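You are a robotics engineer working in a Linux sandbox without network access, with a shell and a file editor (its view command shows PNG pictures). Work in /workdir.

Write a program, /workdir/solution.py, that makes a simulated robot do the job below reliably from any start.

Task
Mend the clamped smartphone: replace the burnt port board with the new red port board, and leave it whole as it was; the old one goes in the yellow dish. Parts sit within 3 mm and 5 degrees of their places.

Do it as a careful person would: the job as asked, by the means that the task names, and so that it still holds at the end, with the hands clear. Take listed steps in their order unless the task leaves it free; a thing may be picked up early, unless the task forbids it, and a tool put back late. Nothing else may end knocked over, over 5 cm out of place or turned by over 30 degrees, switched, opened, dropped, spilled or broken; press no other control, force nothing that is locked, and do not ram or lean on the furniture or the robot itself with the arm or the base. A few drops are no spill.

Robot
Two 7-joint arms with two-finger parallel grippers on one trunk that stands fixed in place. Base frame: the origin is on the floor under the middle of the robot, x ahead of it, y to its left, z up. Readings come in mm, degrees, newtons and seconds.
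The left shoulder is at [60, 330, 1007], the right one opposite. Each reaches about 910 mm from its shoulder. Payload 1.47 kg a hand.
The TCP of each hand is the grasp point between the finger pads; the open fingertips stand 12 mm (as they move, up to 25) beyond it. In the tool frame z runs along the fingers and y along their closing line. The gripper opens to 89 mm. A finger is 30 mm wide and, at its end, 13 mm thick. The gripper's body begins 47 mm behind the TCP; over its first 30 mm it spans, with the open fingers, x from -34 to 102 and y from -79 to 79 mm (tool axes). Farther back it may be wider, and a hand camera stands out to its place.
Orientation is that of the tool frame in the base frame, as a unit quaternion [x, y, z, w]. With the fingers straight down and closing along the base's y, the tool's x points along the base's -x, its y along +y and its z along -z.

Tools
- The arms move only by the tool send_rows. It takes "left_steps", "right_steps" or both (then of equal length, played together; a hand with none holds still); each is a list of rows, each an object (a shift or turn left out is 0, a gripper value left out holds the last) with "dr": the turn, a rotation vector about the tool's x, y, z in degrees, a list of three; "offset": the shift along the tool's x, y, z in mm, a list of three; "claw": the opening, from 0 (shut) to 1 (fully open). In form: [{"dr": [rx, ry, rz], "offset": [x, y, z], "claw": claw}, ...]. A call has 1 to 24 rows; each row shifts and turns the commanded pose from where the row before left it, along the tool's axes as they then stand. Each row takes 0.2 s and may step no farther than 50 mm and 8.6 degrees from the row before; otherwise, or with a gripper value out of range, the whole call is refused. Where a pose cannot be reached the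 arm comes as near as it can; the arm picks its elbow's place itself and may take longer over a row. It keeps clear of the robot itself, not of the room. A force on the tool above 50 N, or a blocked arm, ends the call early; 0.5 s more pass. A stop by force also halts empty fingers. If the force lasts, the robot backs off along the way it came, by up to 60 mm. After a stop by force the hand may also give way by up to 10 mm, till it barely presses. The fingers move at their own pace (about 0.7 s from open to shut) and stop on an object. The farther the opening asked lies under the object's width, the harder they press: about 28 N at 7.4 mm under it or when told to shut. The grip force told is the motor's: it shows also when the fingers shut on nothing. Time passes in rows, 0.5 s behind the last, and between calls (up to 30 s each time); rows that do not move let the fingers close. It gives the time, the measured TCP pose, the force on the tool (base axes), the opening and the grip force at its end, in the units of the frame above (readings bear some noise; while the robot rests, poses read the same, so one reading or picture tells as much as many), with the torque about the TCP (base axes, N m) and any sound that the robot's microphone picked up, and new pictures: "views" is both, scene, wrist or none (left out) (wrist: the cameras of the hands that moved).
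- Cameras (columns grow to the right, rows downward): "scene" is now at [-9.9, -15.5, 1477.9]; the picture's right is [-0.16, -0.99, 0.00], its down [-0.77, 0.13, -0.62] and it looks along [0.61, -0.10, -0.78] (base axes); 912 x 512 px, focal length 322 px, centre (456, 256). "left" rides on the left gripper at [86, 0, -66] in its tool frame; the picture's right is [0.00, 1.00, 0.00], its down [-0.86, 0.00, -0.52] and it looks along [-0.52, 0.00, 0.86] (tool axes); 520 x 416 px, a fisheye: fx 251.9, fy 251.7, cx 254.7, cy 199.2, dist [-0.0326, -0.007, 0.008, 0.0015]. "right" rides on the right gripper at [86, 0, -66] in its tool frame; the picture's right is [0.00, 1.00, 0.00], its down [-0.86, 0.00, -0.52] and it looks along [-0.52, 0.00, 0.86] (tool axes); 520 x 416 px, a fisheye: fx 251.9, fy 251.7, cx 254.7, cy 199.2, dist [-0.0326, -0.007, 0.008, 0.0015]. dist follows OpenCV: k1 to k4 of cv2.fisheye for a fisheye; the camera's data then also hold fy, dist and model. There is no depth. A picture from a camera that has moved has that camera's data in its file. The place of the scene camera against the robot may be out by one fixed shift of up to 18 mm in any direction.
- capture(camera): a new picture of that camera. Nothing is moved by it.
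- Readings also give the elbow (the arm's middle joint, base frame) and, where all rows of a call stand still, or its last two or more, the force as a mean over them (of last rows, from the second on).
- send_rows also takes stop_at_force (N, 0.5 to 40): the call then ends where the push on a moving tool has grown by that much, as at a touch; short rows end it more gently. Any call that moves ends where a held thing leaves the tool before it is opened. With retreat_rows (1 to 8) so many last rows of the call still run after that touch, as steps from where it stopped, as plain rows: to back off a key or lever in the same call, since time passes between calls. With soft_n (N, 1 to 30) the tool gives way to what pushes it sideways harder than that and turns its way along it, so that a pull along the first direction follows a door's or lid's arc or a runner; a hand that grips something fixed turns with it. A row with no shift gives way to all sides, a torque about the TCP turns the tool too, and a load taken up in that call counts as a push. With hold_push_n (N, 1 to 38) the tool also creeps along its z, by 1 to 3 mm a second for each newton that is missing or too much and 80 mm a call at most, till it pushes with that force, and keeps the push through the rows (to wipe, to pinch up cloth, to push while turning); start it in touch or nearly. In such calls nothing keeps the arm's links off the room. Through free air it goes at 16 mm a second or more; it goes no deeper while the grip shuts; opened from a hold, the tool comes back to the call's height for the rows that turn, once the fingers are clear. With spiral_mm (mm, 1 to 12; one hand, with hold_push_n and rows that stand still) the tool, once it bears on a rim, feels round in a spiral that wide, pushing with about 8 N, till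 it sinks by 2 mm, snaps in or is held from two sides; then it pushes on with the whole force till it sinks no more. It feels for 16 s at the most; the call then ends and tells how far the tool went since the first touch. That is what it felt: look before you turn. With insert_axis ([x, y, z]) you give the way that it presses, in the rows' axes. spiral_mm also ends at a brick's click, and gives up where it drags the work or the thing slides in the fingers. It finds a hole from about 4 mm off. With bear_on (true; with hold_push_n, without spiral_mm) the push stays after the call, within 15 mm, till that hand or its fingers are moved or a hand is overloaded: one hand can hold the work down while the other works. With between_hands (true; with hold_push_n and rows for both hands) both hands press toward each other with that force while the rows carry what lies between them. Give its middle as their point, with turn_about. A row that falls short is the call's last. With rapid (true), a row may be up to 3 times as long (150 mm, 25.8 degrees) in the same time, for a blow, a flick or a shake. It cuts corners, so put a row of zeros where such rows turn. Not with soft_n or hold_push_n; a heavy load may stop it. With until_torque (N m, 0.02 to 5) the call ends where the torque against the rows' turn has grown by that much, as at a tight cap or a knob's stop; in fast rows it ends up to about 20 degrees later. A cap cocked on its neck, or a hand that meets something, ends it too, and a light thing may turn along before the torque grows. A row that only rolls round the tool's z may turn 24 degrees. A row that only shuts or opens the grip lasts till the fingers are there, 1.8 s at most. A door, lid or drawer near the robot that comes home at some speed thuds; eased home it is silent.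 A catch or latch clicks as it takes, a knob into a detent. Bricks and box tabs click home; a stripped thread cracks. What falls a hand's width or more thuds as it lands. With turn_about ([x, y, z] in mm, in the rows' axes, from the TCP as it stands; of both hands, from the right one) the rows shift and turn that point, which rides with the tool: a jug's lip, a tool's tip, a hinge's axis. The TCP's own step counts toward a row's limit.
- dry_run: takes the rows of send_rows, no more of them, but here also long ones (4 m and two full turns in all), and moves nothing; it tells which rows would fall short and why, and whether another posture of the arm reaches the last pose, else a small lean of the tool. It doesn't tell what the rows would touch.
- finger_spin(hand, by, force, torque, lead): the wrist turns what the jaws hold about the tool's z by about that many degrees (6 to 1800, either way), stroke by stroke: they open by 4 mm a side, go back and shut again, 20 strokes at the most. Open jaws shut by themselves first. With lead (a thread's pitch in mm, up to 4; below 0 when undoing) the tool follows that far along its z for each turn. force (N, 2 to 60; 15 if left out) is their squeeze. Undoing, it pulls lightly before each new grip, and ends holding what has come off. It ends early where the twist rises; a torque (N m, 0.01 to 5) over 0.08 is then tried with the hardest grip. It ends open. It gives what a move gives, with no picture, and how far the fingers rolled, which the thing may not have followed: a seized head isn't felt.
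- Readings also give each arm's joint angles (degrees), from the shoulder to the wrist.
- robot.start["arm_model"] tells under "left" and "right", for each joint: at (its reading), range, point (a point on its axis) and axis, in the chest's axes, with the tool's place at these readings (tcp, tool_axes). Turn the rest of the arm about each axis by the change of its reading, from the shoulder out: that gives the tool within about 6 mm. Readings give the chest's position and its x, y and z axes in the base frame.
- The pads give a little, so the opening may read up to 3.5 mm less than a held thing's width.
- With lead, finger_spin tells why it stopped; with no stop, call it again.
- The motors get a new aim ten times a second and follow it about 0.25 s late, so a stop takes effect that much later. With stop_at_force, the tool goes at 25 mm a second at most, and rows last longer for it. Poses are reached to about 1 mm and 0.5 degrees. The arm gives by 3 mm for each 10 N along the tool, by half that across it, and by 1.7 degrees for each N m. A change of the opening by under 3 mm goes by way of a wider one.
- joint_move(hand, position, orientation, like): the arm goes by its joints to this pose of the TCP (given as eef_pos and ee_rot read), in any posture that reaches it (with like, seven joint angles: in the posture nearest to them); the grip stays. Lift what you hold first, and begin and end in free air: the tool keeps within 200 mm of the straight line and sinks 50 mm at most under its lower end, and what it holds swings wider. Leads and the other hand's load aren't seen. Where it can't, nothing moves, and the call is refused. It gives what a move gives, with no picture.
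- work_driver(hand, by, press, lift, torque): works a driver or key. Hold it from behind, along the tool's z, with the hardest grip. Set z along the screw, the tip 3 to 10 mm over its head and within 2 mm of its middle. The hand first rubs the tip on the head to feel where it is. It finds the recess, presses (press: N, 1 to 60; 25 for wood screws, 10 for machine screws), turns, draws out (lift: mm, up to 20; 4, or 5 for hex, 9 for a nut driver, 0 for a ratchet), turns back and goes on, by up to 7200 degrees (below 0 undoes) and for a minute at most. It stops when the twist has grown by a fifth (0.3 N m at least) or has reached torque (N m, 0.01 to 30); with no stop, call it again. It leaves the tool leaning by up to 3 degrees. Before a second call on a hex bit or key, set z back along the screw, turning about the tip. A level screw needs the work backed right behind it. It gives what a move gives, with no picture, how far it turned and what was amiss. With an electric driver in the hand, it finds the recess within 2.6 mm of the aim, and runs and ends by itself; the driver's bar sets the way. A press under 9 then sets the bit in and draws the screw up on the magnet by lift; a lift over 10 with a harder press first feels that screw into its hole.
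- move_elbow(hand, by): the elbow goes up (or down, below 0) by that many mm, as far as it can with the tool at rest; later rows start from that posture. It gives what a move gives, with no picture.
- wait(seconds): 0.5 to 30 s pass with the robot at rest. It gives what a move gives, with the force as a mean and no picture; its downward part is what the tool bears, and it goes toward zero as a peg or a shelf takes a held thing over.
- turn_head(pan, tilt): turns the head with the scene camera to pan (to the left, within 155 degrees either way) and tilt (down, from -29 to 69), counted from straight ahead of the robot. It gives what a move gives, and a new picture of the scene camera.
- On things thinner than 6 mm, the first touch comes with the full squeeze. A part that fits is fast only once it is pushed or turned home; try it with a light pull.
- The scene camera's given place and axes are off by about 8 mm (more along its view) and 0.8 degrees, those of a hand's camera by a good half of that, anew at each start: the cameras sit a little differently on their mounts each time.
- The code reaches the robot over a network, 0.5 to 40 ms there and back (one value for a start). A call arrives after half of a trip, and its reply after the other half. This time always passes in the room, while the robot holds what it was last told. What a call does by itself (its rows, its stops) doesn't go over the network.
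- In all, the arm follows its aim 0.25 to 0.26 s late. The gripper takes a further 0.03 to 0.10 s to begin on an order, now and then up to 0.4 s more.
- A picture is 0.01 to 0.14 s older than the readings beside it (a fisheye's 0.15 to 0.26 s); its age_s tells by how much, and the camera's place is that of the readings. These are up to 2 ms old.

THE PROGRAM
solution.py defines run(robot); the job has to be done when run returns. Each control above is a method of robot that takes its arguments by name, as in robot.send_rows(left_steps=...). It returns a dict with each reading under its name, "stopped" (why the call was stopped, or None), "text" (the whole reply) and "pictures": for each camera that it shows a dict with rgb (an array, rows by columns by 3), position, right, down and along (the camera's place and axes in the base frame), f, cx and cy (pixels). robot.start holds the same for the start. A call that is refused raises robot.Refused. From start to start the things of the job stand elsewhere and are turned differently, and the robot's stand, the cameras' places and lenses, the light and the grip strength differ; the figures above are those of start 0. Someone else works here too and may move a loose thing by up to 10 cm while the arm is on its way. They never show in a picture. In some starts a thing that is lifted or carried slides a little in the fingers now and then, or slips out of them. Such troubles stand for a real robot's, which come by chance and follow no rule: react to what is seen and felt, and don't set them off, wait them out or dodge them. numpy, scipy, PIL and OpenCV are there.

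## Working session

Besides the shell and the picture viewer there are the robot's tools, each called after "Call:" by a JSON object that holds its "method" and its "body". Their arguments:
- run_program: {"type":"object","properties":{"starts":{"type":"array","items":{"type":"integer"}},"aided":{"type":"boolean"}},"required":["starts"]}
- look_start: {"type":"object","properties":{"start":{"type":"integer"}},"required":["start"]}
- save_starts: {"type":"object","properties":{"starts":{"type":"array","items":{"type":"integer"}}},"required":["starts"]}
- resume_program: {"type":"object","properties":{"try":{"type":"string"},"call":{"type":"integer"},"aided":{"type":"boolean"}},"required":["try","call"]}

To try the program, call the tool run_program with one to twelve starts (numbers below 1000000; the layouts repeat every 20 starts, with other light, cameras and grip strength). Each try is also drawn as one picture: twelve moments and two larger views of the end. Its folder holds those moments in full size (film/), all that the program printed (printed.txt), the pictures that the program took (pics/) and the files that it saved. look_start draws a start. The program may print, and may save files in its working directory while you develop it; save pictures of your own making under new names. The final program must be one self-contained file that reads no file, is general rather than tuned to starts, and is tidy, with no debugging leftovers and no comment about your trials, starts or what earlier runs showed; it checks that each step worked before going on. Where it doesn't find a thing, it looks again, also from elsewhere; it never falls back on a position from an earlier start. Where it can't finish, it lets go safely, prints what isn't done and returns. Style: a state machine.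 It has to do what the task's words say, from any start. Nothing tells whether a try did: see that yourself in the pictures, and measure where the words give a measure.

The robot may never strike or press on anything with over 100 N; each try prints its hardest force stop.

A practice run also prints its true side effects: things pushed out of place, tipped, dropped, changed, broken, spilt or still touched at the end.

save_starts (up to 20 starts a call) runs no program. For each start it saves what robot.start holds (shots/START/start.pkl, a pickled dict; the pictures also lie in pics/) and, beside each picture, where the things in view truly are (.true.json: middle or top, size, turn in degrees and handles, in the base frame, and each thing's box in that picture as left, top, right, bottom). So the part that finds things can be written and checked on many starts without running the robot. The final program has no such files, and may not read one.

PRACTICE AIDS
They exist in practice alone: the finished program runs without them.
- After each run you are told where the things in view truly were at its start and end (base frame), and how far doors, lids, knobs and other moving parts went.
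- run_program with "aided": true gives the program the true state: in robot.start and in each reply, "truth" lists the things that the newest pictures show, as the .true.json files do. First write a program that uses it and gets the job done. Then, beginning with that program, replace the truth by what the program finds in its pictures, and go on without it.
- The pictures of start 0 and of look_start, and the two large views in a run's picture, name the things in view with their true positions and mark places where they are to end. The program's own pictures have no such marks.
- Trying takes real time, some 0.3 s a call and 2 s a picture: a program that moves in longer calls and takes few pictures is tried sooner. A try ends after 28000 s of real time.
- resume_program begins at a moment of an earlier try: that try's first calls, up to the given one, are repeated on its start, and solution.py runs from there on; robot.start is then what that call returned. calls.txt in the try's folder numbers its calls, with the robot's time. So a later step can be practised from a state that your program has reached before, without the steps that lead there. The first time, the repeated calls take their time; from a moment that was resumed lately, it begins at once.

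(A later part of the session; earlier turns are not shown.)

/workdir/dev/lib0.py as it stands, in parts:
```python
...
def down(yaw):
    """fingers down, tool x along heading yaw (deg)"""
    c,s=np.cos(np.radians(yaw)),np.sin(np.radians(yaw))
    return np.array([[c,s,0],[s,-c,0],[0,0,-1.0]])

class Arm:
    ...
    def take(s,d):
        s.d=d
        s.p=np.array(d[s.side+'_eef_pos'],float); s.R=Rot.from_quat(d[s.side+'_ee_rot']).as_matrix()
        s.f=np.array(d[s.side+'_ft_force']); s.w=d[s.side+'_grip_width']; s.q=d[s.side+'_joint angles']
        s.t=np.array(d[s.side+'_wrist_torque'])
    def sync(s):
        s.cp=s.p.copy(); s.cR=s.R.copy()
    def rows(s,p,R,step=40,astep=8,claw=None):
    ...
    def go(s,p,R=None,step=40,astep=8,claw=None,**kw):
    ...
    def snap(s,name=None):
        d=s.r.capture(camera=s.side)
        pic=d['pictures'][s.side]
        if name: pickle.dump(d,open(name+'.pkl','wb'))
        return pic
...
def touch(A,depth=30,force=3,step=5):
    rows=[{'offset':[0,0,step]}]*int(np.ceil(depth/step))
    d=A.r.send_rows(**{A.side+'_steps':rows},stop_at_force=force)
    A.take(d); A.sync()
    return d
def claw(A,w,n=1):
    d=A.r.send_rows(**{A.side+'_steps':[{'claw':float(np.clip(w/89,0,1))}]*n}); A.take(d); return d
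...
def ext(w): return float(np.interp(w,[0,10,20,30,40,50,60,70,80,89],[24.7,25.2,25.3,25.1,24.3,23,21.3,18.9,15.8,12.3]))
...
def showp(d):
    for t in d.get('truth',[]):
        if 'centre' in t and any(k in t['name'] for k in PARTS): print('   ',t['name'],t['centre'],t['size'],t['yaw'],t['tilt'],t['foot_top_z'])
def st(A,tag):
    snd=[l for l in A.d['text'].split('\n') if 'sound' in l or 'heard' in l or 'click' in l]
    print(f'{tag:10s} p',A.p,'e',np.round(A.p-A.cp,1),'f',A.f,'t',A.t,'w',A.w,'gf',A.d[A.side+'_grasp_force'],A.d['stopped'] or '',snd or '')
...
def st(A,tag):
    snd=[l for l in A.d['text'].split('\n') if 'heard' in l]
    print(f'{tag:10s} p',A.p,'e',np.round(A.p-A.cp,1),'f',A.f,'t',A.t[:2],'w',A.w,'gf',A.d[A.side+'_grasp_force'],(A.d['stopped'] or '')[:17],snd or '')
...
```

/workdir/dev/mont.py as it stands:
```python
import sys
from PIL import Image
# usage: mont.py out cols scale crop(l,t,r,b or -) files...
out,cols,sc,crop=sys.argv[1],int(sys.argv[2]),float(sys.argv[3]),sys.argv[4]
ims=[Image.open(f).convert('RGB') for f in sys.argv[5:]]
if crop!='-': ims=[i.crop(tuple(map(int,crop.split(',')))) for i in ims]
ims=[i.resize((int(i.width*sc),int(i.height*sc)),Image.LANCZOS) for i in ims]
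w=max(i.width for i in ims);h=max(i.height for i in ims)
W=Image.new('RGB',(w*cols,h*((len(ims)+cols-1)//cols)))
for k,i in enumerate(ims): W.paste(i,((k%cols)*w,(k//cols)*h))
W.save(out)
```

Call:
{"method": "run_program", "body": {"starts": [0], "aided": true}}

```text
start 0: the program ran to its end; ended at 35 s after 29 calls; force stops 0; side effects: none; picture: runs/009_start0/film.png
truly, at the start (base frame, mm): red port board middle [578.0, -41.0, 794.0], turned -26.0 degrees; back shell middle [495.0, 43.0, 807.0], turned -45.0 degrees; yellow dish top [651.0, -134.0, 784.0], turned -45.0 degrees; felt cleaning pad middle [587.0, 220.0, 788.0]; board rest middle [578.0, -41.0, 786.0], turned -26.0 degrees; white parts tray middle [693.0, 128.0, 790.0], turned -45.0 degrees; yellow dish middle [651.0, -134.0, 791.0], turned -45.0 degrees; steel tweezers middle [768.0, 81.0, 784.0], turned 50.0 degrees; tweezer leg middle [756.0, 71.0, 784.0], turned to -0.0 degrees (shut 0.0, open 4.0)
truly, at the end (base frame, mm): red port board middle [578.0, -41.0, 794.0], turned -26.0 degrees; back shell middle [495.0, 43.0, 807.0], turned -45.0 degrees; yellow dish top [651.0, -134.0, 784.0], turned -45.0 degrees; yellow dish middle [651.0, -134.0, 791.0], turned -45.0 degrees; board rest middle [578.0, -41.0, 786.0], turned -26.0 degrees; steel tweezers middle [768.0, 81.0, 784.0], turned 50.0 degrees; tweezer leg middle [756.0, 71.0, 784.0], turned to -0.0 degrees (shut 0.0, open 4.0); charging board middle [845.0, -59.0, 788.0], turned -37.0 degrees; precision screwdriver middle [831.0, 47.0, 788.0], turned 39.0 degrees; white parts tray middle [693.0, 128.0, 790.0], turned -45.0 degrees; fitted battery middle [877.0, -16.0, 788.0], turned -37.0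 degrees; open phone middle [884.0, -7.0, 787.0], turned -37.0 degrees; rubber work mat middle [923.0, -39.0, 781.0], turned -45.0 degrees; felt cleaning pad middle [587.0, 220.0, 788.0]; red scrap tray middle [799.0, 262.0, 800.0], turned -45.0 degrees; left brown drawer middle [926.0, -295.0, 665.0], slid to 0.0 (shut 0.0, open 340.0)
truly, parts that move: tweezer leg turns from 0 (shut) to 4 (open) degrees: -0 at the start, -0 to -0 on the way, -0 at the end; left brown drawer slides from 0 (shut) to 340 (open) mm: 0 at the start, 0 to 0 on the way, 0 at the end
] e [-0.3 -0.2 -0.1] f [ 0.2 -0.6  0. ] t [-0.01  0.02] w 88.9 gf 0.0  
small      p [495.9  42.7 879.9] e [-0.6 -0.3 -0.1] f [-1.1 -0.3  0. ] t [0.01 0.  ] w 88.9 gf 0.0  
small      p [496.7  42.7 879.8] e [-0.1 -0.3 -0.2] f [-0.1  0.2 -0.1] t [0.05 0.01] w 88.9 gf 0.1  
wait       p [496.7  42.8 879.8] e [-0.1 -0.2 -0.2] f [ 0.6 -0.6 -0.2] t [0. 0.] w 88.9 gf 0.0  
wait       p [496.7  42.8 879.8] e [-0.1 -0.2 -0.2] f [-0.6  0.7  0.8] t [-0.01  0.  ] w 88.9 gf 0.1  
wait       p [496.7  42.8 879.8] e [-0.1 -0.2 -0.2] f [ 0.9 -0.1 -0.4] t [0.   0.01] w 88.9 gf 0.0  
updown     p [497.4  43.1 899.1] e [ 0.6  0.1 -0.9] f [-0.2 -0.4  0. ] t [ 0.01 -0.01] w 88.9 gf 0.1  
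updown     p [498.7  43.2 880.5] e [1.9 0.2 0.5] f [-0.2  0.5  0.4] t [ 0.   -0.01] w 88.9 gf 0.1  
updown     p [497.5  43.1 900.6] e [0.7 0.1 0.6] f [-0.3 -0.5  0.2] t [0.06 0.  ] w 88.9 gf 0.0  
updown     p [498.   44.4 881.3] e [1.2 1.4 1.3] f [-0.3  0.8  0.5] t [0.03 0.03] w 88.9 gf 0.1  
updown     p [497.   43.6 900.9] e [0.2 0.6 0.9] f [-0.3  0.6 -0.2] t [-0.02  0.01] w 88.9 gf 0.1  
updown     p [498.3  45.1 880.4] e [1.5 2.1 0.4] f [ 0.1  0.6 -0.7] t [-0.04  0.02] w 88.9 gf 0.1  
left hand would fall short: row 14, 15, 16 (row 14: the arm is stretched; short by 9.0 mm and 0.0 degrees; no clear posture reaches the last pose from here; it does with the tool turned by [-21.0, -21.0, 0.0] degrees about the base axes)
dish       p [ 625.  -105.8  880.9] e [-26.   28.2   0.9] f [-0.6  0.  -0.6] t [-0.01 -0.02] w 88.9 gf 0.1  
[44.3, 71.9, -38.3, 21.4, 36.2, 90.8, -103.8] chest position: [0.0, -0.0, 1007.1] | chest axes: [[1.0, 0.0, 0.0], [0.0, 1.0, 0.0], [0.0, 0.0, 1.0]] | head pan, tilt: [-9.5, 51.5]
zero       p [ 625.6 -104.6  879.4] e [-25.4  29.4  -0.6] f [ 0.2 -0.2  0.8] t [-0.01  0.02] w 88.9 gf 0.0  
left joints allow a turn about the tool's z of: [70.0, -280.0] | chest position: [0.0, -0.0, 1007.1] | chest axes: [[1.0, 0.0, 0.0], [0.0, 1.0, 0.0], [0.0, 0.0, 1.0]] | head pan, tilt: [-9.5, 51.5]
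wait       p [ 625.5 -104.7  879.6] e [-25.5  29.3  -0.4] f [-0.7  0.8  0.5] t [0.02 0.  ] w 88.9 gf 0.0  
back       p [496.2  43.1 881.3] e [1.2 0.1 1.3] f [-0.9  0.1 -0.3] t [ 0.06 -0.05] w 88.9 gf 0.0  
dish       p [ 626.5 -103.2  879.4] e [-24.5  30.8  -0.6] f [-0.4 -0.7 -0.1] t [0.01 0.02] w 88.9 gf 0.0  
[45.0, 70.6, -37.2, 24.4, 34.7, 89.6, -104.4] chest position: [0.0, -0.0, 1007.1] | chest axes: [[1.0, 0.0, 0.0], [0.0, 1.0, 0.0], [0.0, 0.0, 1.0]] | head pan, tilt: [-9.5, 51.5]
```

```bash
cd /workdir; R=$(ls -d runs/* | tail -1); cat $R/printed.txt | cut -c1-420 | head -22
```

```text
zero       p [494.6  42.  879.8] e [-0.4 -1.  -0.2] f [ 0.5  0.5 -0.1] t [-0.01 -0.02] w 88.9 gf 0.0  
zero       p [494.7  42.  879.8] e [-0.3 -1.  -0.2] f [-0.3  0.1 -0.3] t [-0.02  0.01] w 88.9 gf 0.0  
zero       p [494.7  42.  879.8] e [-0.3 -1.  -0.2] f [-1.   0.5  0.1] t [ 0.   -0.01] w 88.9 gf 0.0  
zero       p [494.7  42.  879.8] e [-0.3 -1.  -0.2] f [-0.7 -0.3  0.1] t [-0.02 -0.05] w 88.9 gf 0.0  
zero       p [494.7  42.  879.8] e [-0.3 -1.  -0.2] f [-0.5 -0.1  0.6] t [0.02 0.  ] w 88.9 gf 0.1  
zero       p [494.7  42.  879.8] e [-0.3 -1.  -0.2] f [-0.5  0.  -0.6] t [-0.01  0.01] w 88.9 gf 0.0  
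small      p [494.7  42.  879.8] e [-0.6 -1.  -0.2] f [0.9 0.3 0.4] t [0.02 0.  ] w 88.9 gf 0.1  
small      p [495.9  42.7 879.9] e [ 0.3 -0.3 -0.1] f [-0.1 -1.1  0.2] t [0.03 0.04] w 88.9 gf 0.1  
small      p [495.9  42.7 879.9] e [-0.  -0.3 -0.1] f [-0.6 -0.1  0.1] t [-0.04  0.01] w 88.9 gf 0.0  
small      p [495.9  42.8 879.9] e [-0.3 -0.2 -0.1] f [ 0.2 -0.6  0. ] t [-0.01  0.02] w 88.9 gf 0.0  
small      p [495.9  42.7 879.9] e [-0.6 -0.3 -0.1] f [-1.1 -0.3  0. ] t [0.01 0.  ] w 88.9 gf 0.0  
small      p [496.7  42.7 879.8] e [-0.1 -0.3 -0.2] f [-0.1  0.2 -0.1] t [0.05 0.01] w 88.9 gf 0.1  
wait       p [496.7  42.8 879.8] e [-0.1 -0.2 -0.2] f [ 0.6 -0.6 -0.2] t [0. 0.] w 88.9 gf 0.0  
wait       p [496.7  42.8 879.8] e [-0.1 -0.2 -0.2] f [-0.6  0.7  0.8] t [-0.01  0.  ] w 88.9 gf 0.1  
wait       p [496.7  42.8 879.8] e [-0.1 -0.2 -0.2] f [ 0.9 -0.1 -0.4] t [0.   0.01] w 88.9 gf 0.0  
updown     p [497.4  43.1 899.1] e [ 0.6  0.1 -0.9] f [-0.2 -0.4  0. ] t [ 0.01 -0.01] w 88.9 gf 0.1  
updown     p [498.7  43.2 880.5] e [1.9 0.2 0.5] f [-0.2  0.5  0.4] t [ 0.   -0.01] w 88.9 gf 0.1  
updown     p [497.5  43.1 900.6] e [0.7 0.1 0.6] f [-0.3 -0.5  0.2] t [0.06 0.  ] w 88.9 gf 0.0  
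updown     p [498.   44.4 881.3] e [1.2 1.4 1.3] f [-0.3  0.8  0.5] t [0.03 0.03] w 88.9 gf 0.1  
updown     p [497.   43.6 900.9] e [0.2 0.6 0.9] f [-0.3  0.6 -0.2] t [-0.02  0.01] w 88.9 gf 0.1  
updown     p [498.3  45.1 880.4] e [1.5 2.1 0.4] f [ 0.1  0.6 -0.7] t [-0.04  0.02] w 88.9 gf 0.1  
left hand would fall short: row 14, 15, 16 (row 14: the arm is stretched; short by 9.0 mm and 0.0 degrees; no clear posture reaches the last pose from here; it does with the tool turned by [-21.0, -21.0, 0.0] degrees about the base axes)
```

```bash
cd /workdir; python3 -c "
import pickle,glob,os
fs=glob.glob('runs/00[678]_start0/*.pkl')
ds=[(pickle.load(open(f,'rb')),f) for f in fs]
for d,f in sorted(ds,key=lambda x:x[0]['time_s']): print(os.path.basename(f),d['time_s'],d['left_eef_pos'],d['left_joint angles'],d['left_elbow'])
"; P=runs/008_start0/pics; python3 dev/mont.py pics/a.png 2 1.8 - $P/181_left.png $P/184_left.png
```

```text
Traceback (most recent call last):
  File "<string>", line 5, in <module>
    for d,f in sorted(ds,key=lambda x:x[0]['time_s']): print(os.path.basename(f),d['time_s'],d['left_eef_pos'],d['left_joint angles'],d['left_elbow'])
               ~~~~~~^^^^^^^^^^^^^^^^^^^^^^^^^^^^^^^^
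  File "<string>", line 5, in <lambda>
    for d,f in sorted(ds,key=lambda x:x[0]['time_s']): print(os.path.basename(f),d['time_s'],d['left_eef_pos'],d['left_joint angles'],d['left_elbow'])
                                      ~~~~^^^^^^^^^^
KeyError: 'time_s'
```

View /workdir/pics/a.png

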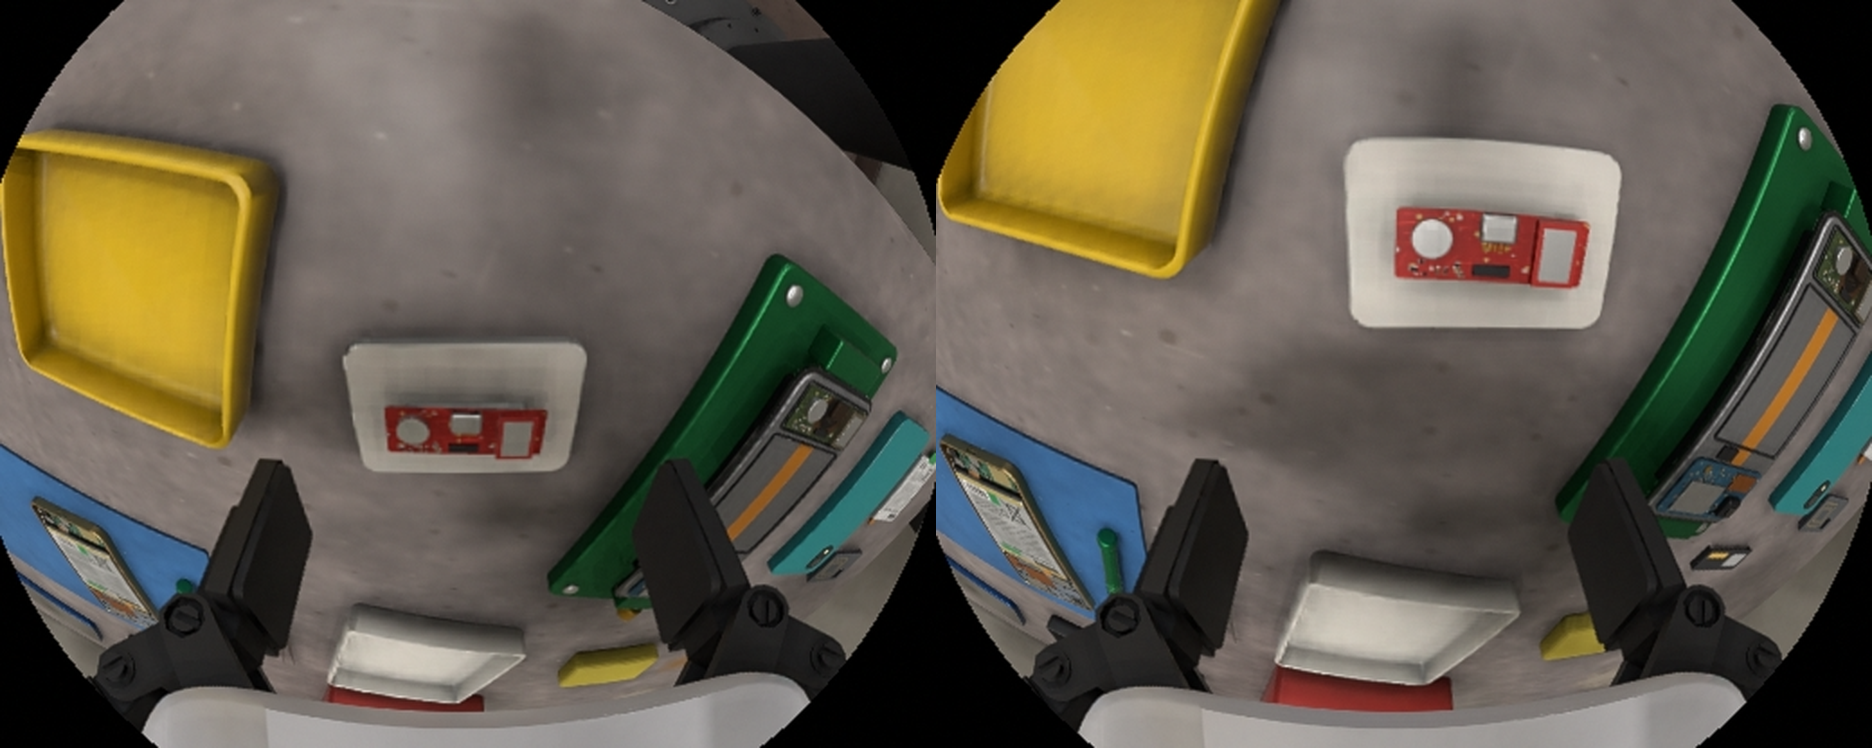

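```bash
cd /workdir; cat >> dev/lib0.py <<'EOF'
def tail(d): return ' | '.join(d['text'].split('\n')[19:])
def pick2(L,c,w,yaw,zs,name,gap=6):
    L.go(c+Z*870,down(yaw),claw=(w+gap)/89)
    L.go(c+Z*(zs+6+ext(w+gap)),step=15); st(L,name)
    touch(L,12,2,1); st(L,'touch'); print('   tip',L.p[2]-ext(w+gap))
    claw(L,w-10); st(L,'grip')
    L.go(L.cp+Z*2); st(L,'lift')
    L.go(L.cp+Z*2); st(L,'lift')
    L.go(L.cp+Z*40); d=L.r.capture(camera='left'); showp(d); pickle.dump(d,open(name+'_held.pkl','wb'))
EOF
cat > dev/e6.py <<'EOF'
def run(robot):
    L=Arm(robot,'left'); print(L.q)
    c=np.array([495,43,0.])
    pick2(L,c-U*49.3,46,225,803.6,'burnt'); print(L.q)
    dish=np.array([651,-134,0.])
    print(robot.dry_run(left_steps=L.rows(dish+Z*870,L.cR,step=15))['text'])
    R=Rot.from_rotvec(-np.radians(20)*U).as_matrix()@down(225)
    print(R[:,2])
    print(robot.dry_run(left_steps=L.rows(dish+Z*870,R,step=15))['text'])
EOF
cat dev/lib0.py dev/e6.py > solution.py
```

```text
(no output)
```

Call:
{"method": "resume_program", "body": {"try": "runs/007_start0", "call": 137, "aided": true}}

```text
start 0: the program ran to its end; ended at 132 s after 10 calls; force stops 0; side effects: none; picture: runs/010_start0/film.png
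truly, at the start (base frame, mm): red port board middle [578.0, -41.0, 794.0], turned -26.0 degrees; back shell middle [495.0, 43.0, 807.0], turned -45.0 degrees; yellow dish top [651.0, -134.0, 784.0], turned -45.0 degrees; felt cleaning pad middle [587.0, 220.0, 788.0]; board rest middle [578.0, -41.0, 786.0], turned -26.0 degrees; white parts tray middle [693.0, 128.0, 790.0], turned -45.0 degrees; yellow dish middle [651.0, -134.0, 791.0], turned -45.0 degrees; steel tweezers middle [768.0, 81.0, 784.0], turned 50.0 degrees; tweezer leg middle [756.0, 71.0, 784.0], turned to -0.0 degrees (shut 0.0, open 4.0)
truly, at the end (base frame, mm): red port board middle [578.0, -41.0, 794.0], turned -26.0 degrees; speaker module middle [495.0, 199.0, 782.0], turned -45.0 degrees; pouch battery middle [336.0, 174.0, 783.0], turned -45.0 degrees; aerial frame middle [393.0, 232.0, 783.0], turned -45.0 degrees; back shell middle [403.0, 134.0, 784.0], turned -45.0 degrees; burnt port board middle [460.0, 8.0, 805.0], turned -45.0 degrees; yellow dish top [651.0, -134.0, 784.0], turned -45.0 degrees; board rest middle [578.0, -41.0, 786.0], turned -26.0 degrees; yellow dish middle [651.0, -134.0, 791.0], turned -45.0 degrees; felt cleaning pad middle [587.0, 220.0, 788.0]; white parts tray middle [693.0, 128.0, 790.0], turned -45.0 degrees; steel tweezers middle [768.0, 81.0, 784.0], turned 50.0 degrees; tweezer leg middle [756.0, 71.0, 784.0], turned to -0.0 degrees (shut 0.0, open 4.0); precision screwdriver middle [831.0, 47.0, 788.0], turned 39.0 degrees; charging board middle [845.0, -59.0, 788.0], turned -37.0 degrees; fitted battery middle [877.0, -16.0, 788.0], turned -37.0 degrees
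truly, parts that move: tweezer leg turns from 0 (shut) to 4 (open) degrees: -0 at the start, -0 to -0 on the way, -0 at the end
[156.6, -27.9, -115.2, 110.2, -29.4, 60.9, -80.7]
burnt      p [461.6   7.5 833.1] e [ 1.5 -0.6  0.8] f [-0.1 -0.3 -0.3] t [0.   0.03] w 51.8 gf 0.1  
touch      p [461.8   7.2 826. ] e [0. 0. 0.] f [-0.7  0.9  0. ] t [0.03 0.02] w 51.8 gf 0.1 stopped in row 10 
   tip 803.34
grip       p [460.6   8.2 826.6] e [-1.2  1.   0.6] f [-2.6  1.2  2.1] t [0.01 0.02] w 48.2 gf 28.1  
lift       p [460.8   8.  826.8] e [-1.   0.8 -1.2] f [-3.9  3.4  0.5] t [0.18 0.15] w 48.2 gf 28.0  
lift       p [460.9   8.  826.9] e [-0.9  0.8 -3.1] f [-2.   1.2 -5.6] t [0.15 0.28] w 47.7 gf 27.9  
STOP stopped in row 1 (left hand): the held thing left the tool; the commanded pose is now the measured one
    red port board [578.0, -41.0, 794.0] [46.0, 17.0, 4.0] -26.0 0 [792.0, 796.0]
    speaker module [495.0, 199.0, 782.0] [53.0, 21.0, 5.0] -45.0 0 [780.0, 785.0]
    pouch battery [336.0, 174.0, 783.0] [46.0, 72.0, 6.0] -45.0 0 [780.0, 786.0]
    aerial frame [393.0, 232.0, 783.0] [53.0, 34.0, 6.0] -45.0 0 [780.0, 786.0]
    back shell [403.0, 134.0, 784.0] [60.0, 126.0, 9.0] -45.0 0 [780.0, 789.0]
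    burnt port board [460.0, 8.0, 805.0] [46.0, 17.0, 4.0] -45.0 0 [804.0, 807.0]
[161.4, -32.3, -115.3, 112.9, -35.1, 57.0, -72.2]
left hand would fall short: row 9, 10, 11, 12, 13, 14, 15, 16 (row 9: joint 1 at its end (1 is at the shoulder); short by 10.0 mm and 0.0 degrees; no clear posture reaches the last pose from here; it does with the tool turned by [-21.0, -21.0, 0.0] degrees about the base axes)
[ 0.24184582 -0.24184582 -0.93969208]
left hand would fall short: row 14, 15, 16 (row 14: joint 1 at its end (1 is at the shoulder); short by 10.0 mm and 1.0 degrees; another posture of the arm reaches the last pose)
```

```bash
cd /workdir; cat >> dev/lib0.py <<'EOF'
def settle(A,p,tol=(0.4,0.4,0.2),n=8):
    p=np.array(p,float)
    for i in range(n):
        e=p-A.p
        if np.all(np.abs(e)<=tol): break
        A.go(A.cp+0.7*e)
    return i
def quat(R): return [float(x) for x in Rot.from_matrix(R).as_quat()]
def repost(L,c):
    L.go(c+Z*1000,down(225))
    d=L.r.joint_move(hand='left',position=[float(x) for x in c+Z*1000],orientation=quat(down(225)),like=[60,20,-35,100,15,75,-115]); L.take(d); L.sync(); print(L.q,L.p,tail(d),d['time_s'])
EOF
cat > dev/e8.py <<'EOF'
def run(robot):
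    L=Arm(robot,'left'); print(L.q)
    c=np.array([495,43,0.])
    repost(L,c)
    # low side views of the board
    b=c-U*49.3
    for k,(off,h) in enumerate(((-60,830),(-30,822))):
        L.go(b+U*off+Z*900,down(225)); L.go(b+U*off+Z*h); robot.wait(seconds=.5); L.snap(f'low{k}')
    L.go(b+Z*870,down(225),claw=53/89)
    L.go(b+Z*832,step=15); settle(L,b+Z*832,(.3,.3,2)); touch(L,12,2,1); st(L,'touch'); deck=L.p[2]-ext(53); print('deck',deck)
    for h in (2.4,2.0,1.6,1.3,1.0,0.7,0.4):
        L.go(b+Z*(deck+h+ext(46)))
        n=settle(L,b+Z*(deck+h+ext(46))); st(L,f'h={h} n={n}')
        claw(L,38); st(L,'  grip'); print('      tip',round(L.p[2]-ext(L.w)-deck,2))
        claw(L,53)
    L.go(b+Z*870); showp(robot.capture(camera='left'))
EOF
cat dev/lib0.py dev/e8.py > solution.py
```

```text
(no output)
```

Call:
{"method": "resume_program", "body": {"try": "runs/007_start0", "call": 137, "aided": true}}

```text
start 0: the program ran to its end; ended at 201 s after 90 calls; force stops 0; side effects: none; picture: runs/011_start0/film.png
truly, at the start (base frame, mm): red port board middle [578.0, -41.0, 794.0], turned -26.0 degrees; back shell middle [495.0, 43.0, 807.0], turned -45.0 degrees; yellow dish top [651.0, -134.0, 784.0], turned -45.0 degrees; felt cleaning pad middle [587.0, 220.0, 788.0]; board rest middle [578.0, -41.0, 786.0], turned -26.0 degrees; white parts tray middle [693.0, 128.0, 790.0], turned -45.0 degrees; yellow dish middle [651.0, -134.0, 791.0], turned -45.0 degrees; steel tweezers middle [768.0, 81.0, 784.0], turned 50.0 degrees; tweezer leg middle [756.0, 71.0, 784.0], turned to -0.0 degrees (shut 0.0, open 4.0)
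truly, at the end (base frame, mm): red port board middle [578.0, -41.0, 794.0], turned -26.0 degrees; speaker module middle [495.0, 199.0, 782.0], turned -45.0 degrees; pouch battery middle [336.0, 174.0, 783.0], turned -45.0 degrees; aerial frame middle [393.0, 232.0, 783.0], turned -45.0 degrees; back shell middle [403.0, 134.0, 784.0], turned -45.0 degrees; burnt port board middle [460.0, 8.0, 805.0], turned -45.0 degrees; yellow dish top [651.0, -134.0, 784.0], turned -45.0 degrees; board rest middle [578.0, -41.0, 786.0], turned -26.0 degrees; yellow dish middle [651.0, -134.0, 791.0], turned -45.0 degrees; felt cleaning pad middle [587.0, 220.0, 788.0]; white parts tray middle [693.0, 128.0, 790.0], turned -45.0 degrees; steel tweezers middle [768.0, 81.0, 784.0], turned 50.0 degrees; precision screwdriver middle [831.0, 47.0, 788.0], turned 39.0 degrees; charging board middle [845.0, -59.0, 788.0], turned -37.0 degrees; fitted battery middle [877.0, -16.0, 788.0], turned -37.0 degrees; red scrap tray middle [799.0, 262.0, 800.0], turned -45.0 degrees
truly, parts that move: tweezer leg turns from 0 (shut) to 4 (open) degrees: -0 at the start, -0 to -0 on the way, -0 at the end
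[156.6, -27.9, -115.2, 110.2, -29.4, 60.9, -80.7]
[66.5, 10.4, -36.1, 100.9, 6.6, 70.8, -106.5] [ 494.5   43.3 1000.7] head pan, tilt: [-9.5, 51.5] 129.4
touch      p [460.1   8.5 825.7] e [0. 0. 0.] f [0.2 0.5 0.6] t [-0.01  0.03] w 53.0 gf 0.1 stopped in row 10 
deck 803.21
h=2.4 n=7  p [461.    8.7 828.9] e [-0.1  0.5 -1.2] f [-0.2  0.2 -0.4] t [-0.03 -0.01] w 53.0 gf 0.1  
  grip     p [461.    8.8 829.1] e [-0.1  0.6 -1. ] f [-0.2 -0.5  0.8] t [ 0.01 -0.02] w 39.2 gf 2.6  ['heard: pop']
      tip 1.53
h=2.0 n=7  p [459.8   8.1 829.5] e [-1.  -0.2 -0. ] f [-0.6  0.2 -0.4] t [0. 0.] w 53.4 gf 0.1  
  grip     p [459.8   7.9 830.3] e [-1.  -0.4  0.8] f [-0.2  0.1  3. ] t [0.01 0.03] w 38.0 gf 0.2  
      tip 2.63
h=1.6 n=6  p [460.5   8.4 828.2] e [-0.2  0.5 -0.5] f [-0.3 -0.1  0.5] t [0.01 0.02] w 53.2 gf 0.0  
  grip     p [460.5   7.1 830.8] e [-0.2 -0.8  2.1] f [-0.9 -0.4  4.4] t [0.05 0.05] w 37.7 gf 0.2  ['heard: snap']
      tip 3.11
h=1.3 n=7  p [459.6   8.3 827.8] e [-1.5 -0.6 -0.4] f [-0.5  0.3  0.7] t [-0.04 -0.03] w 53.2 gf 0.1  
  grip     p [460.9   7.9 830.6] e [-0.2 -1.   2.4] f [-1.2  1.3  6.7] t [0.12 0.16] w 38.1 gf 0.8  
      tip 2.94
h=1.0 n=1  p [459.8   8.2 827.8] e [-0.8 -0.3  0.2] f [ 0.1  0.4 -1.2] t [-0.02  0.01] w 52.7 gf 0.0  
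  grip     p [460.1   8.2 829.6] e [-0.5 -0.3  2. ] f [0.5 0.9 3.1] t [0.03 0.04] w 38.0 gf 0.9  
      tip 1.93
h=0.7 n=7  p [460.1   8.1 827.7] e [-0.8 -0.3  0. ] f [ 0.3 -0.4 -0.1] t [-0.01  0.01] w 53.0 gf 0.0  
  grip     p [460.4   8.1 829.6] e [-0.5 -0.3  1.9] f [-1.   0.9  4.1] t [0.08 0.05] w 38.5 gf 0.7  
      tip 1.97
h=0.4 n=7  p [460.3   8.3 827.8] e [-1.  -0.9 -0.5] f [-0.3  0.1 -0.1] t [0.01 0.05] w 53.1 gf 0.1  
  grip     p [460.6   8.2 829.9] e [-0.7 -1.   1.6] f [-0.5  1.1  4.2] t [0.09 0.07] w 38.7 gf 0.9  
      tip 2.29
    red port board [578.0, -41.0, 794.0] [46.0, 17.0, 4.0] -26.0 0 [792.0, 796.0]
    speaker module [495.0, 199.0, 782.0] [53.0, 21.0, 5.0] -45.0 0 [780.0, 785.0]
    pouch battery [336.0, 174.0, 783.0] [46.0, 72.0, 6.0] -45.0 0 [780.0, 786.0]
    aerial frame [393.0, 232.0, 783.0] [53.0, 34.0, 6.0] -45.0 0 [780.0, 786.0]
    back shell [403.0, 134.0, 784.0] [60.0, 126.0, 9.0] -45.0 0 [780.0, 789.0]
    burnt port board [460.0, 8.0, 805.0] [46.0, 17.0, 4.0] -45.0 0 [804.0, 807.0]
```

```bash
cd /workdir; R=$(ls -d runs/* | tail -1); cat $R/printed.txt | cut -c1-320 | head -6; ls $R/pics; head -150 $R/calls.txt | tail -14
```

```text
[156.6, -27.9, -115.2, 110.2, -29.4, 60.9, -80.7]
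[66.5, 10.4, -36.1, 100.9, 6.6, 70.8, -106.5] [ 494.5   43.3 1000.7] head pan, tilt: [-9.5, 51.5] 129.4
touch      p [460.1   8.5 825.7] e [0. 0. 0.] f [0.2 0.5 0.6] t [-0.01  0.03] w 53.0 gf 0.1 stopped in row 10 
deck 803.21
h=2.4 n=7  p [461.    8.7 828.9] e [-0.1  0.5 -1.2] f [-0.2  0.2 -0.4] t [-0.03 -0.01] w 53.0 gf 0.1  
  grip     p [461.    8.8 829.1] e [-0.1  0.6 -1. ] f [-0.2 -0.5  0.8] t [ 0.01 -0.02] w 39.2 gf 2.6  ['heard: pop']
169_left.json
169_left.png
173_left.json
173_left.png
260_left.json
260_left.png
137 124.4 s send_rows
138 126.2 s send_rows
139 129.4 s joint_move
140 130.7 s send_rows
141 131.6 s send_rows
142 132.7 s wait
143 132.7 s capture
144 134.4 s send_rows
145 135.4 s send_rows
146 136.4 s wait
147 136.5 s capture
148 137.4 s send_rows
149 138.5 s send_rows
150 139.2 s send_rows
```

```bash
cd /workdir; P=runs/011_start0/pics; python3 dev/mont.py pics/a.png 2 3.6 120,130,390,330 $P/169_left.png $P/173_left.png runs/007_start0/pics/092_left.png runs/007_start0/pics/136_left.png
```

```text
(no output)
```

View /workdir/pics/a.png

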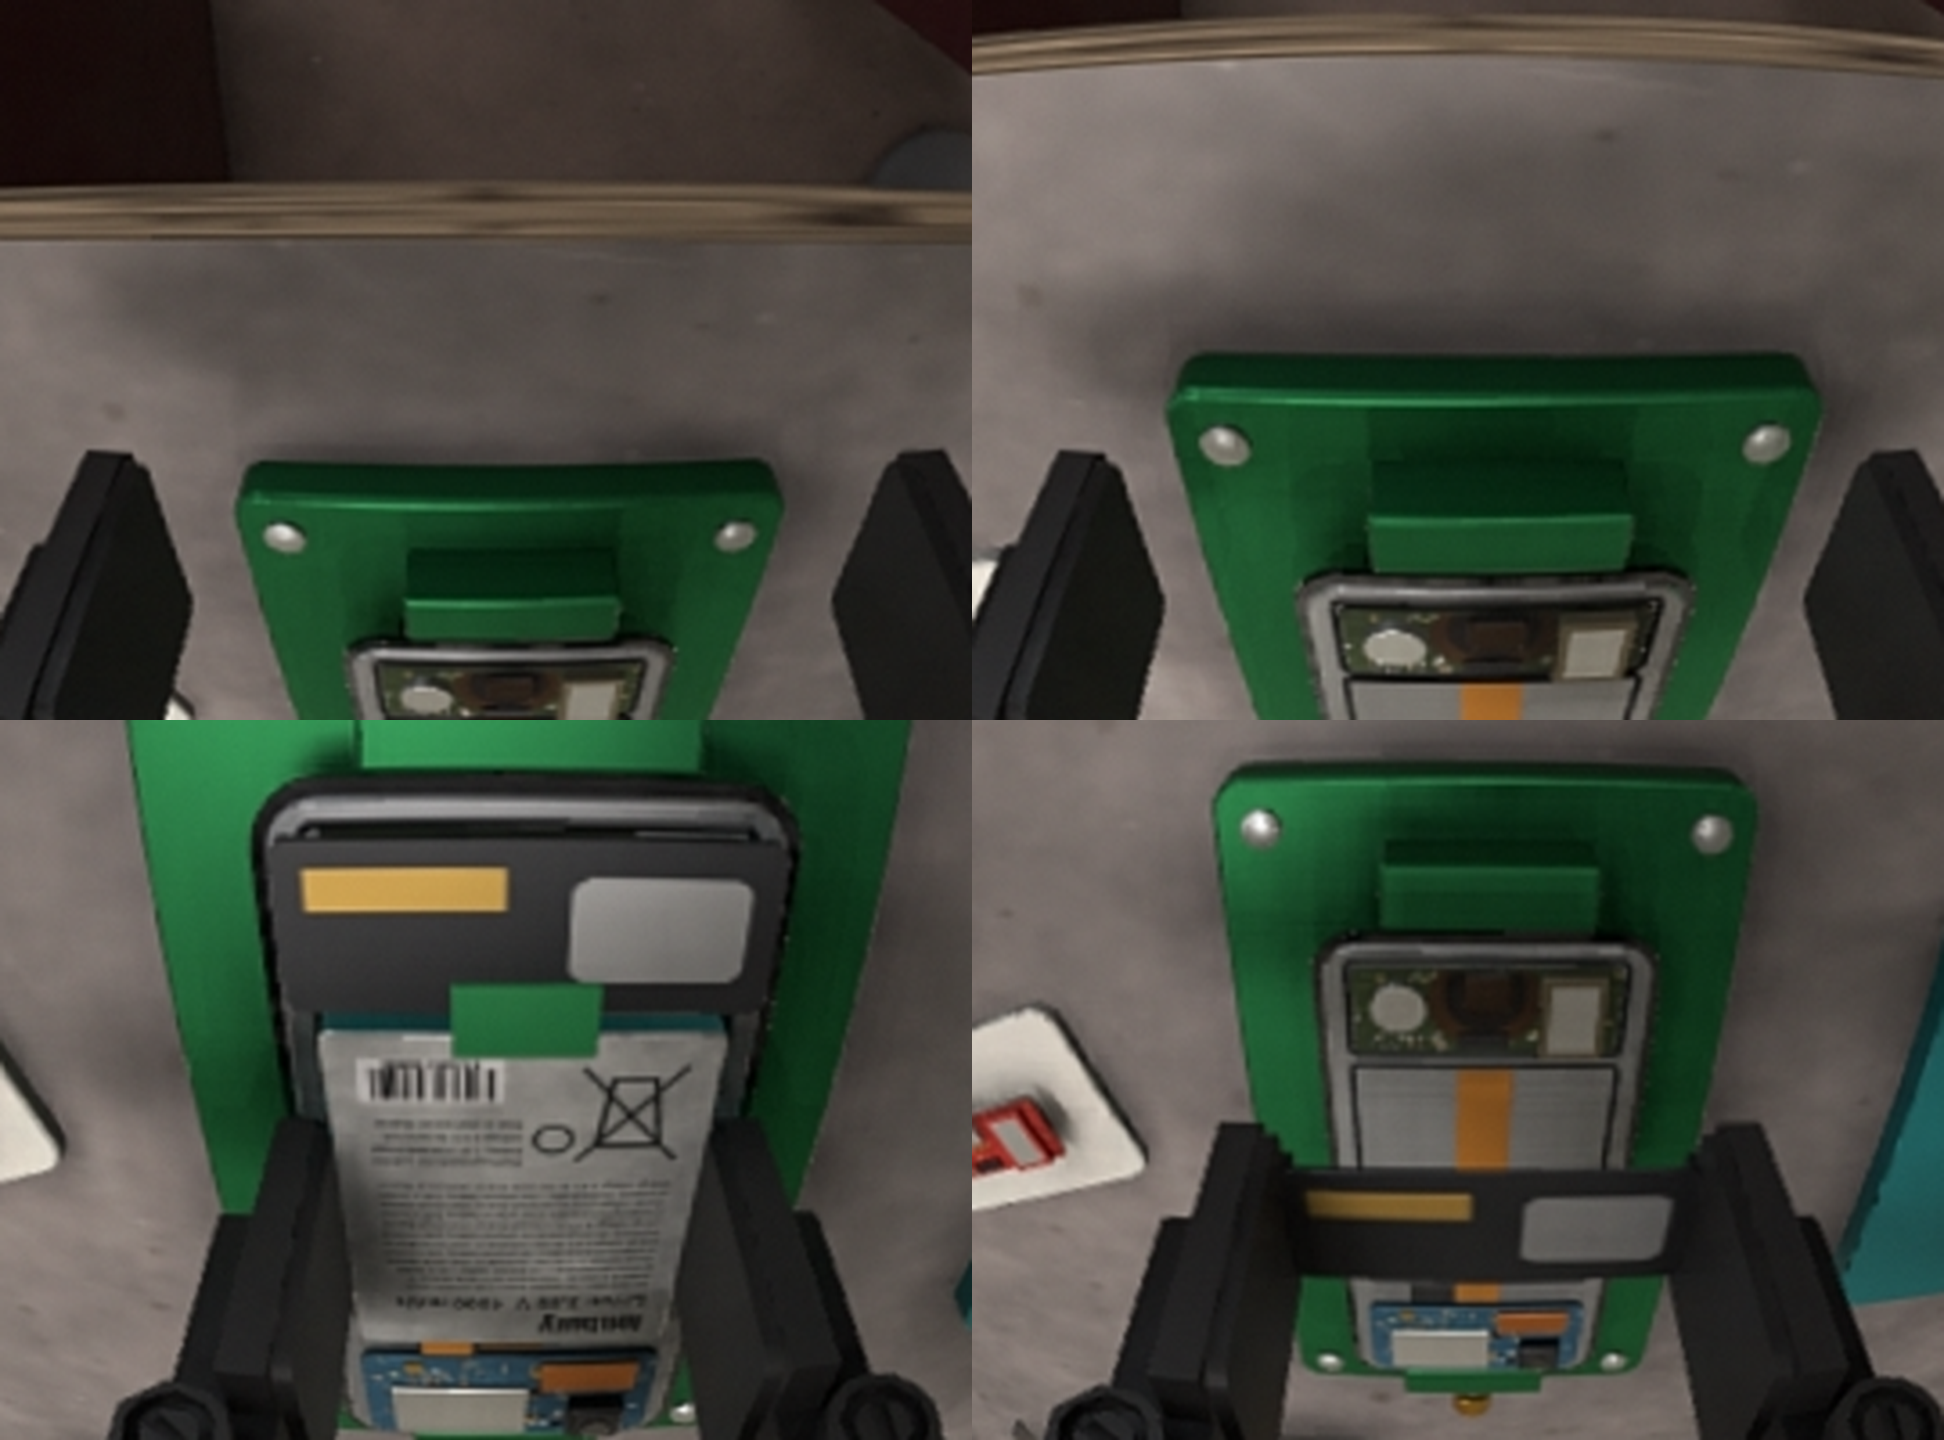

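```bash
cd /workdir; cat > dev/e8.py <<'EOF'
def run(robot):
    L=Arm(robot,'left')
    c=np.array([495,43,0.])
    b=c-U*49.3-V*5
    L.go(b+Z*870,down(315),claw=25/89); print(L.q)
    L.go(b+Z*835,step=15); settle(L,b+Z*835,(.4,.4,2)); touch(L,12,2,1); st(L,'touch'); deck=L.p[2]-ext(25); print('deck',deck)
    deck=803.3
    for h in (2.4,1.8,1.3,0.8):
        L.go(b+Z*(deck+h+ext(17)))
        n=settle(L,b+Z*(deck+h+ext(17)),(.6,.6,.25)); st(L,f'h={h} n={n}')
        claw(L,5); st(L,'  grip'); print('      tip',round(L.p[2]-ext(L.w)-deck,2))
        L.go(L.cp+Z*3); st(L,'  lift')
        L.go(L.cp+Z*5); st(L,'  lift'); d=robot.capture(camera='left'); print([ (t['centre'],t['yaw'],t['tilt']) for t in d['truth'] if 'burnt' in t['name'] and 'centre' in t])
        touch(L,12,4,1); st(L,'  down')
        claw(L,25)
    L.go(b+Z*870); showp(robot.capture(camera='left'))
EOF
cat dev/lib0.py dev/e8.py > solution.py
```

```text
(no output)
```

Call:
{"method": "resume_program", "body": {"try": "runs/011_start0", "call": 139, "aided": true}}

```text
start 0: the program ran to its end; ended at 183 s after 57 calls; force stops 0; side effects: none; picture: runs/012_start0/film.png
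truly, at the start (base frame, mm): red port board middle [578.0, -41.0, 794.0], turned -26.0 degrees; back shell middle [495.0, 43.0, 807.0], turned -45.0 degrees; yellow dish top [651.0, -134.0, 784.0], turned -45.0 degrees; felt cleaning pad middle [587.0, 220.0, 788.0]; board rest middle [578.0, -41.0, 786.0], turned -26.0 degrees; white parts tray middle [693.0, 128.0, 790.0], turned -45.0 degrees; yellow dish middle [651.0, -134.0, 791.0], turned -45.0 degrees; steel tweezers middle [768.0, 81.0, 784.0], turned 50.0 degrees; tweezer leg middle [756.0, 71.0, 784.0], turned to -0.0 degrees (shut 0.0, open 4.0)
truly, at the end (base frame, mm): red port board middle [578.0, -41.0, 794.0], turned -26.0 degrees; speaker module middle [495.0, 199.0, 782.0], turned -45.0 degrees; pouch battery middle [336.0, 174.0, 783.0], turned -45.0 degrees; aerial frame middle [393.0, 232.0, 783.0], turned -45.0 degrees; back shell middle [403.0, 134.0, 784.0], turned -45.0 degrees; burnt port board middle [460.0, 8.0, 807.0], turned -45.0 degrees; yellow dish top [651.0, -134.0, 784.0], turned -45.0 degrees; board rest middle [578.0, -41.0, 786.0], turned -26.0 degrees; yellow dish middle [651.0, -134.0, 791.0], turned -45.0 degrees; felt cleaning pad middle [587.0, 220.0, 788.0]; white parts tray middle [693.0, 128.0, 790.0], turned -45.0 degrees; charging board middle [845.0, -59.0, 788.0], turned -37.0 degrees; fitted battery middle [877.0, -16.0, 788.0], turned -37.0 degrees; red scrap tray middle [799.0, 262.0, 800.0], turned -45.0 degrees; open phone middle [884.0, -7.0, 787.0], turned -37.0 degrees
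truly, parts that move: tweezer leg turns from 0 (shut) to 4 (open) degrees: -0 at the start, -0 to -0 on the way, -0 at the end
t [ 0.02 -0.02] w 3.8 gf 0.1  
[([460.0, 8.0, 805.0], -45.0, 0)]
  down     p [456.4  12.7 831.8] e [0. 0. 0.] f [0.7 1.4 1. ] t [0.   0.04] w 3.8 gf 0.0 stopped in row 11 
h=1.8 n=7  p [456.4  11.9 830.7] e [ 0.2 -0.3  0.6] f [-0.4  0.4 -0.1] t [0.   0.02] w 24.9 gf 0.1  
  grip     p [456.3  11.6 830.2] e [ 0.1 -0.6  0.1] f [ 0.1 -2.5  2.6] t [-0.06  0.02] w 16.5 gf 26.0  
      tip 1.64
STOP stopped in row 1 (left hand): the held thing left the tool; the commanded pose is now the measured one
  lift     p [456.2  11.6 832.3] e [0. 0. 0.] f [-0.1  0.3  0.6] t [0.02 0.01] w 4.1 gf 0.1 stopped in row 1  ['heard: pop']
  lift     p [456.5  11.7 837.5] e [0.3 0.1 0.2] f [-0.8  0.1  0.6] t [ 0.   -0.01] w 4.1 gf 0.1  
[([460.0, 8.0, 805.0], -45.0, 0)]
  down     p [456.8  11.2 831.7] e [0. 0. 0.] f [-0.6 -1.2  0.5] t [0.   0.04] w 0.0 gf 0.7 stopped in row 9  
h=1.3 n=2  p [456.9  11.2 829.9] e [-0.7  0.1 -0.3] f [-0.3  0.4 -0.6] t [-0.01 -0.01] w 24.8 gf 0.1  
  grip     p [456.9  11.1 830.1] e [-0.7  0.  -0.1] f [ 0.3 -0.1  1. ] t [-0.04  0.01] w 16.4 gf 27.6  
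      tip 1.54
  lift     p [457.   11.5 832.7] e [-0.6  0.4 -0.5] f [ 0.2  0.4 -0.3] t [0.   0.05] w 16.4 gf 28.0  
  lift     p [456.8  11.3 838.9] e [-0.8  0.2  0.7] f [ 0.1  0.  -0.4] t [-0.03  0.02] w 16.4 gf 27.6  
[([460.0, 8.0, 815.0], -44.0, 0)]
  down     p [457.1  11.2 829.9] e [0. 0. 0.] f [-1.  -0.9  0.7] t [ 0.   -0.02] w 16.4 gf 28.4 stopped in row 11 
h=0.8 n=7  p [456.3  10.9 829.1] e [-0.3 -0.5 -0.9] f [-0.7 -0.7 -0.1] t [0. 0.] w 24.2 gf 0.1  
  grip     p [456.   11.3 830. ] e [-0.6 -0.1 -0. ] f [-0.7  0.5  2.8] t [-0.03 -0.02] w 16.5 gf 27.8  
      tip 1.44
  lift     p [457.   11.4 832.7] e [ 0.4  0.  -0.3] f [-0.1 -0.6 -1.3] t [-0.02 -0.01] w 16.5 gf 27.6  
  lift     p [457.6  11.3 837.7] e [ 1.  -0.1 -0.3] f [ 0.1 -0.1  0.7] t [0. 0.] w 16.5 gf 27.9  
[([462.0, 8.0, 814.0], -43.0, 2)]
  down     p [456.8  11.2 829.9] e [0. 0. 0.] f [-0.8  0.7  0.7] t [-0.02  0.01] w 16.5 gf 27.7 stopped in row 10 
    red port board [578.0, -41.0, 794.0] [46.0, 17.0, 4.0] -26.0 0 [792.0, 796.0]
    speaker module [495.0, 199.0, 782.0] [53.0, 21.0, 5.0] -45.0 0 [780.0, 785.0]
    pouch battery [336.0, 174.0, 783.0] [46.0, 72.0, 6.0] -45.0 0 [780.0, 786.0]
    aerial frame [393.0, 232.0, 783.0] [53.0, 34.0, 6.0] -45.0 0 [780.0, 786.0]
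    back shell [403.0, 134.0, 784.0] [60.0, 126.0, 9.0] -45.0 0 [780.0, 789.0]
    burnt port board [460.0, 8.0, 807.0] [46.0, 17.0, 4.0] -45.0 0 [805.0, 808.0]
```

```bash
cd /workdir; R=$(ls -d runs/* | tail -1); cat $R/printed.txt | cut -c1-320 | head -12; ls $R/pics
```

```text
[74.5, 17.6, -38.2, 115.8, 13.7, 51.1, -15.9]
touch      p [455.6  11.9 828.5] e [0. 0. 0.] f [ 0.   0.4 -0.3] t [-0.01 -0.01] w 24.6 gf 0.1 stopped in row 10 
deck 803.3
h=2.4 n=4  p [457.   11.2 830.9] e [ 0.2  0.2 -0.3] f [-0.1  0.1 -1.1] t [0.01 0.01] w 24.6 gf 0.2  
  grip     p [457.2  11.  831.4] e [ 0.4 -0.   0.2] f [-0.7  0.2  1.3] t [0.01 0.02] w 0.0 gf 22.5  
      tip 3.4
STOP stopped in row 1 (left hand): the held thing left the tool; the commanded pose is now the measured one
  lift     p [456.   12.3 833.4] e [0. 0. 0.] f [ 0.   0.1 -0.3] t [-0.02  0.02] w 3.8 gf 0.1 stopped in row 1  
  lift     p [456.2  12.  837.9] e [ 0.2 -0.3 -0.5] f [ 0.5 -0.2  0. ] t [ 0.02 -0.02] w 3.8 gf 0.1  
[([460.0, 8.0, 805.0], -45.0, 0)]
  down     p [456.4  12.7 831.8] e [0. 0. 0.] f [0.7 1.4 1. ] t [0.   0.04] w 3.8 gf 0.0 stopped in row 11 
h=1.8 n=7  p [456.4  11.9 830.7] e [ 0.2 -0.3  0.6] f [-0.4  0.4 -0.1] t [0.   0.02] w 24.9 gf 0.1  
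180_left.json
180_left.png
197_left.json
197_left.png
207_left.json
207_left.png
223_left.json
223_left.png
228_left.json
228_left.png
```

```bash
cd /workdir; tail -8 runs/012_start0/calls.txt; cat >> dev/lib0.py <<'EOF'
def tp(robot,name):
    d=robot.capture(camera='left'); return [(t['centre'],t['yaw'],t['tilt'],t['foot_top_z']) for t in d['truth'] if name in t['name'] and 'centre' in t]
def press(L,p,ztop,force,w=0):
    L.go(p+Z*(ztop+15+ext(w)),claw=w/89); claw(L,w); L.go(p+Z*(ztop+4+ext(w)))
    touch(L,12,2,1); st(L,'  touch'); print('      tip',L.p[2]-ext(w))
    for i in range(int(force/3.3)):
        L.go(L.cp-Z*1); st(L,'  push')
    L.go(L.cp+Z*25)
EOF
cat > dev/e8.py <<'EOF'
def run(robot):
    L=Arm(robot,'left')
    c=np.array([495,43,0.])
    b=c-U*49.3
    L.snap('before')
    press(L,b,808.5,20,w=4)
    claw(L,60)
    print(tp(robot,'burnt'))
EOF
cat dev/lib0.py dev/e8.py > solution.py
```

```text
189 176.7 s send_rows
190 177.6 s send_rows
191 178.3 s send_rows
192 178.3 s capture
193 180.9 s send_rows
194 181.8 s send_rows
195 182.7 s send_rows
196 182.7 s capture
```

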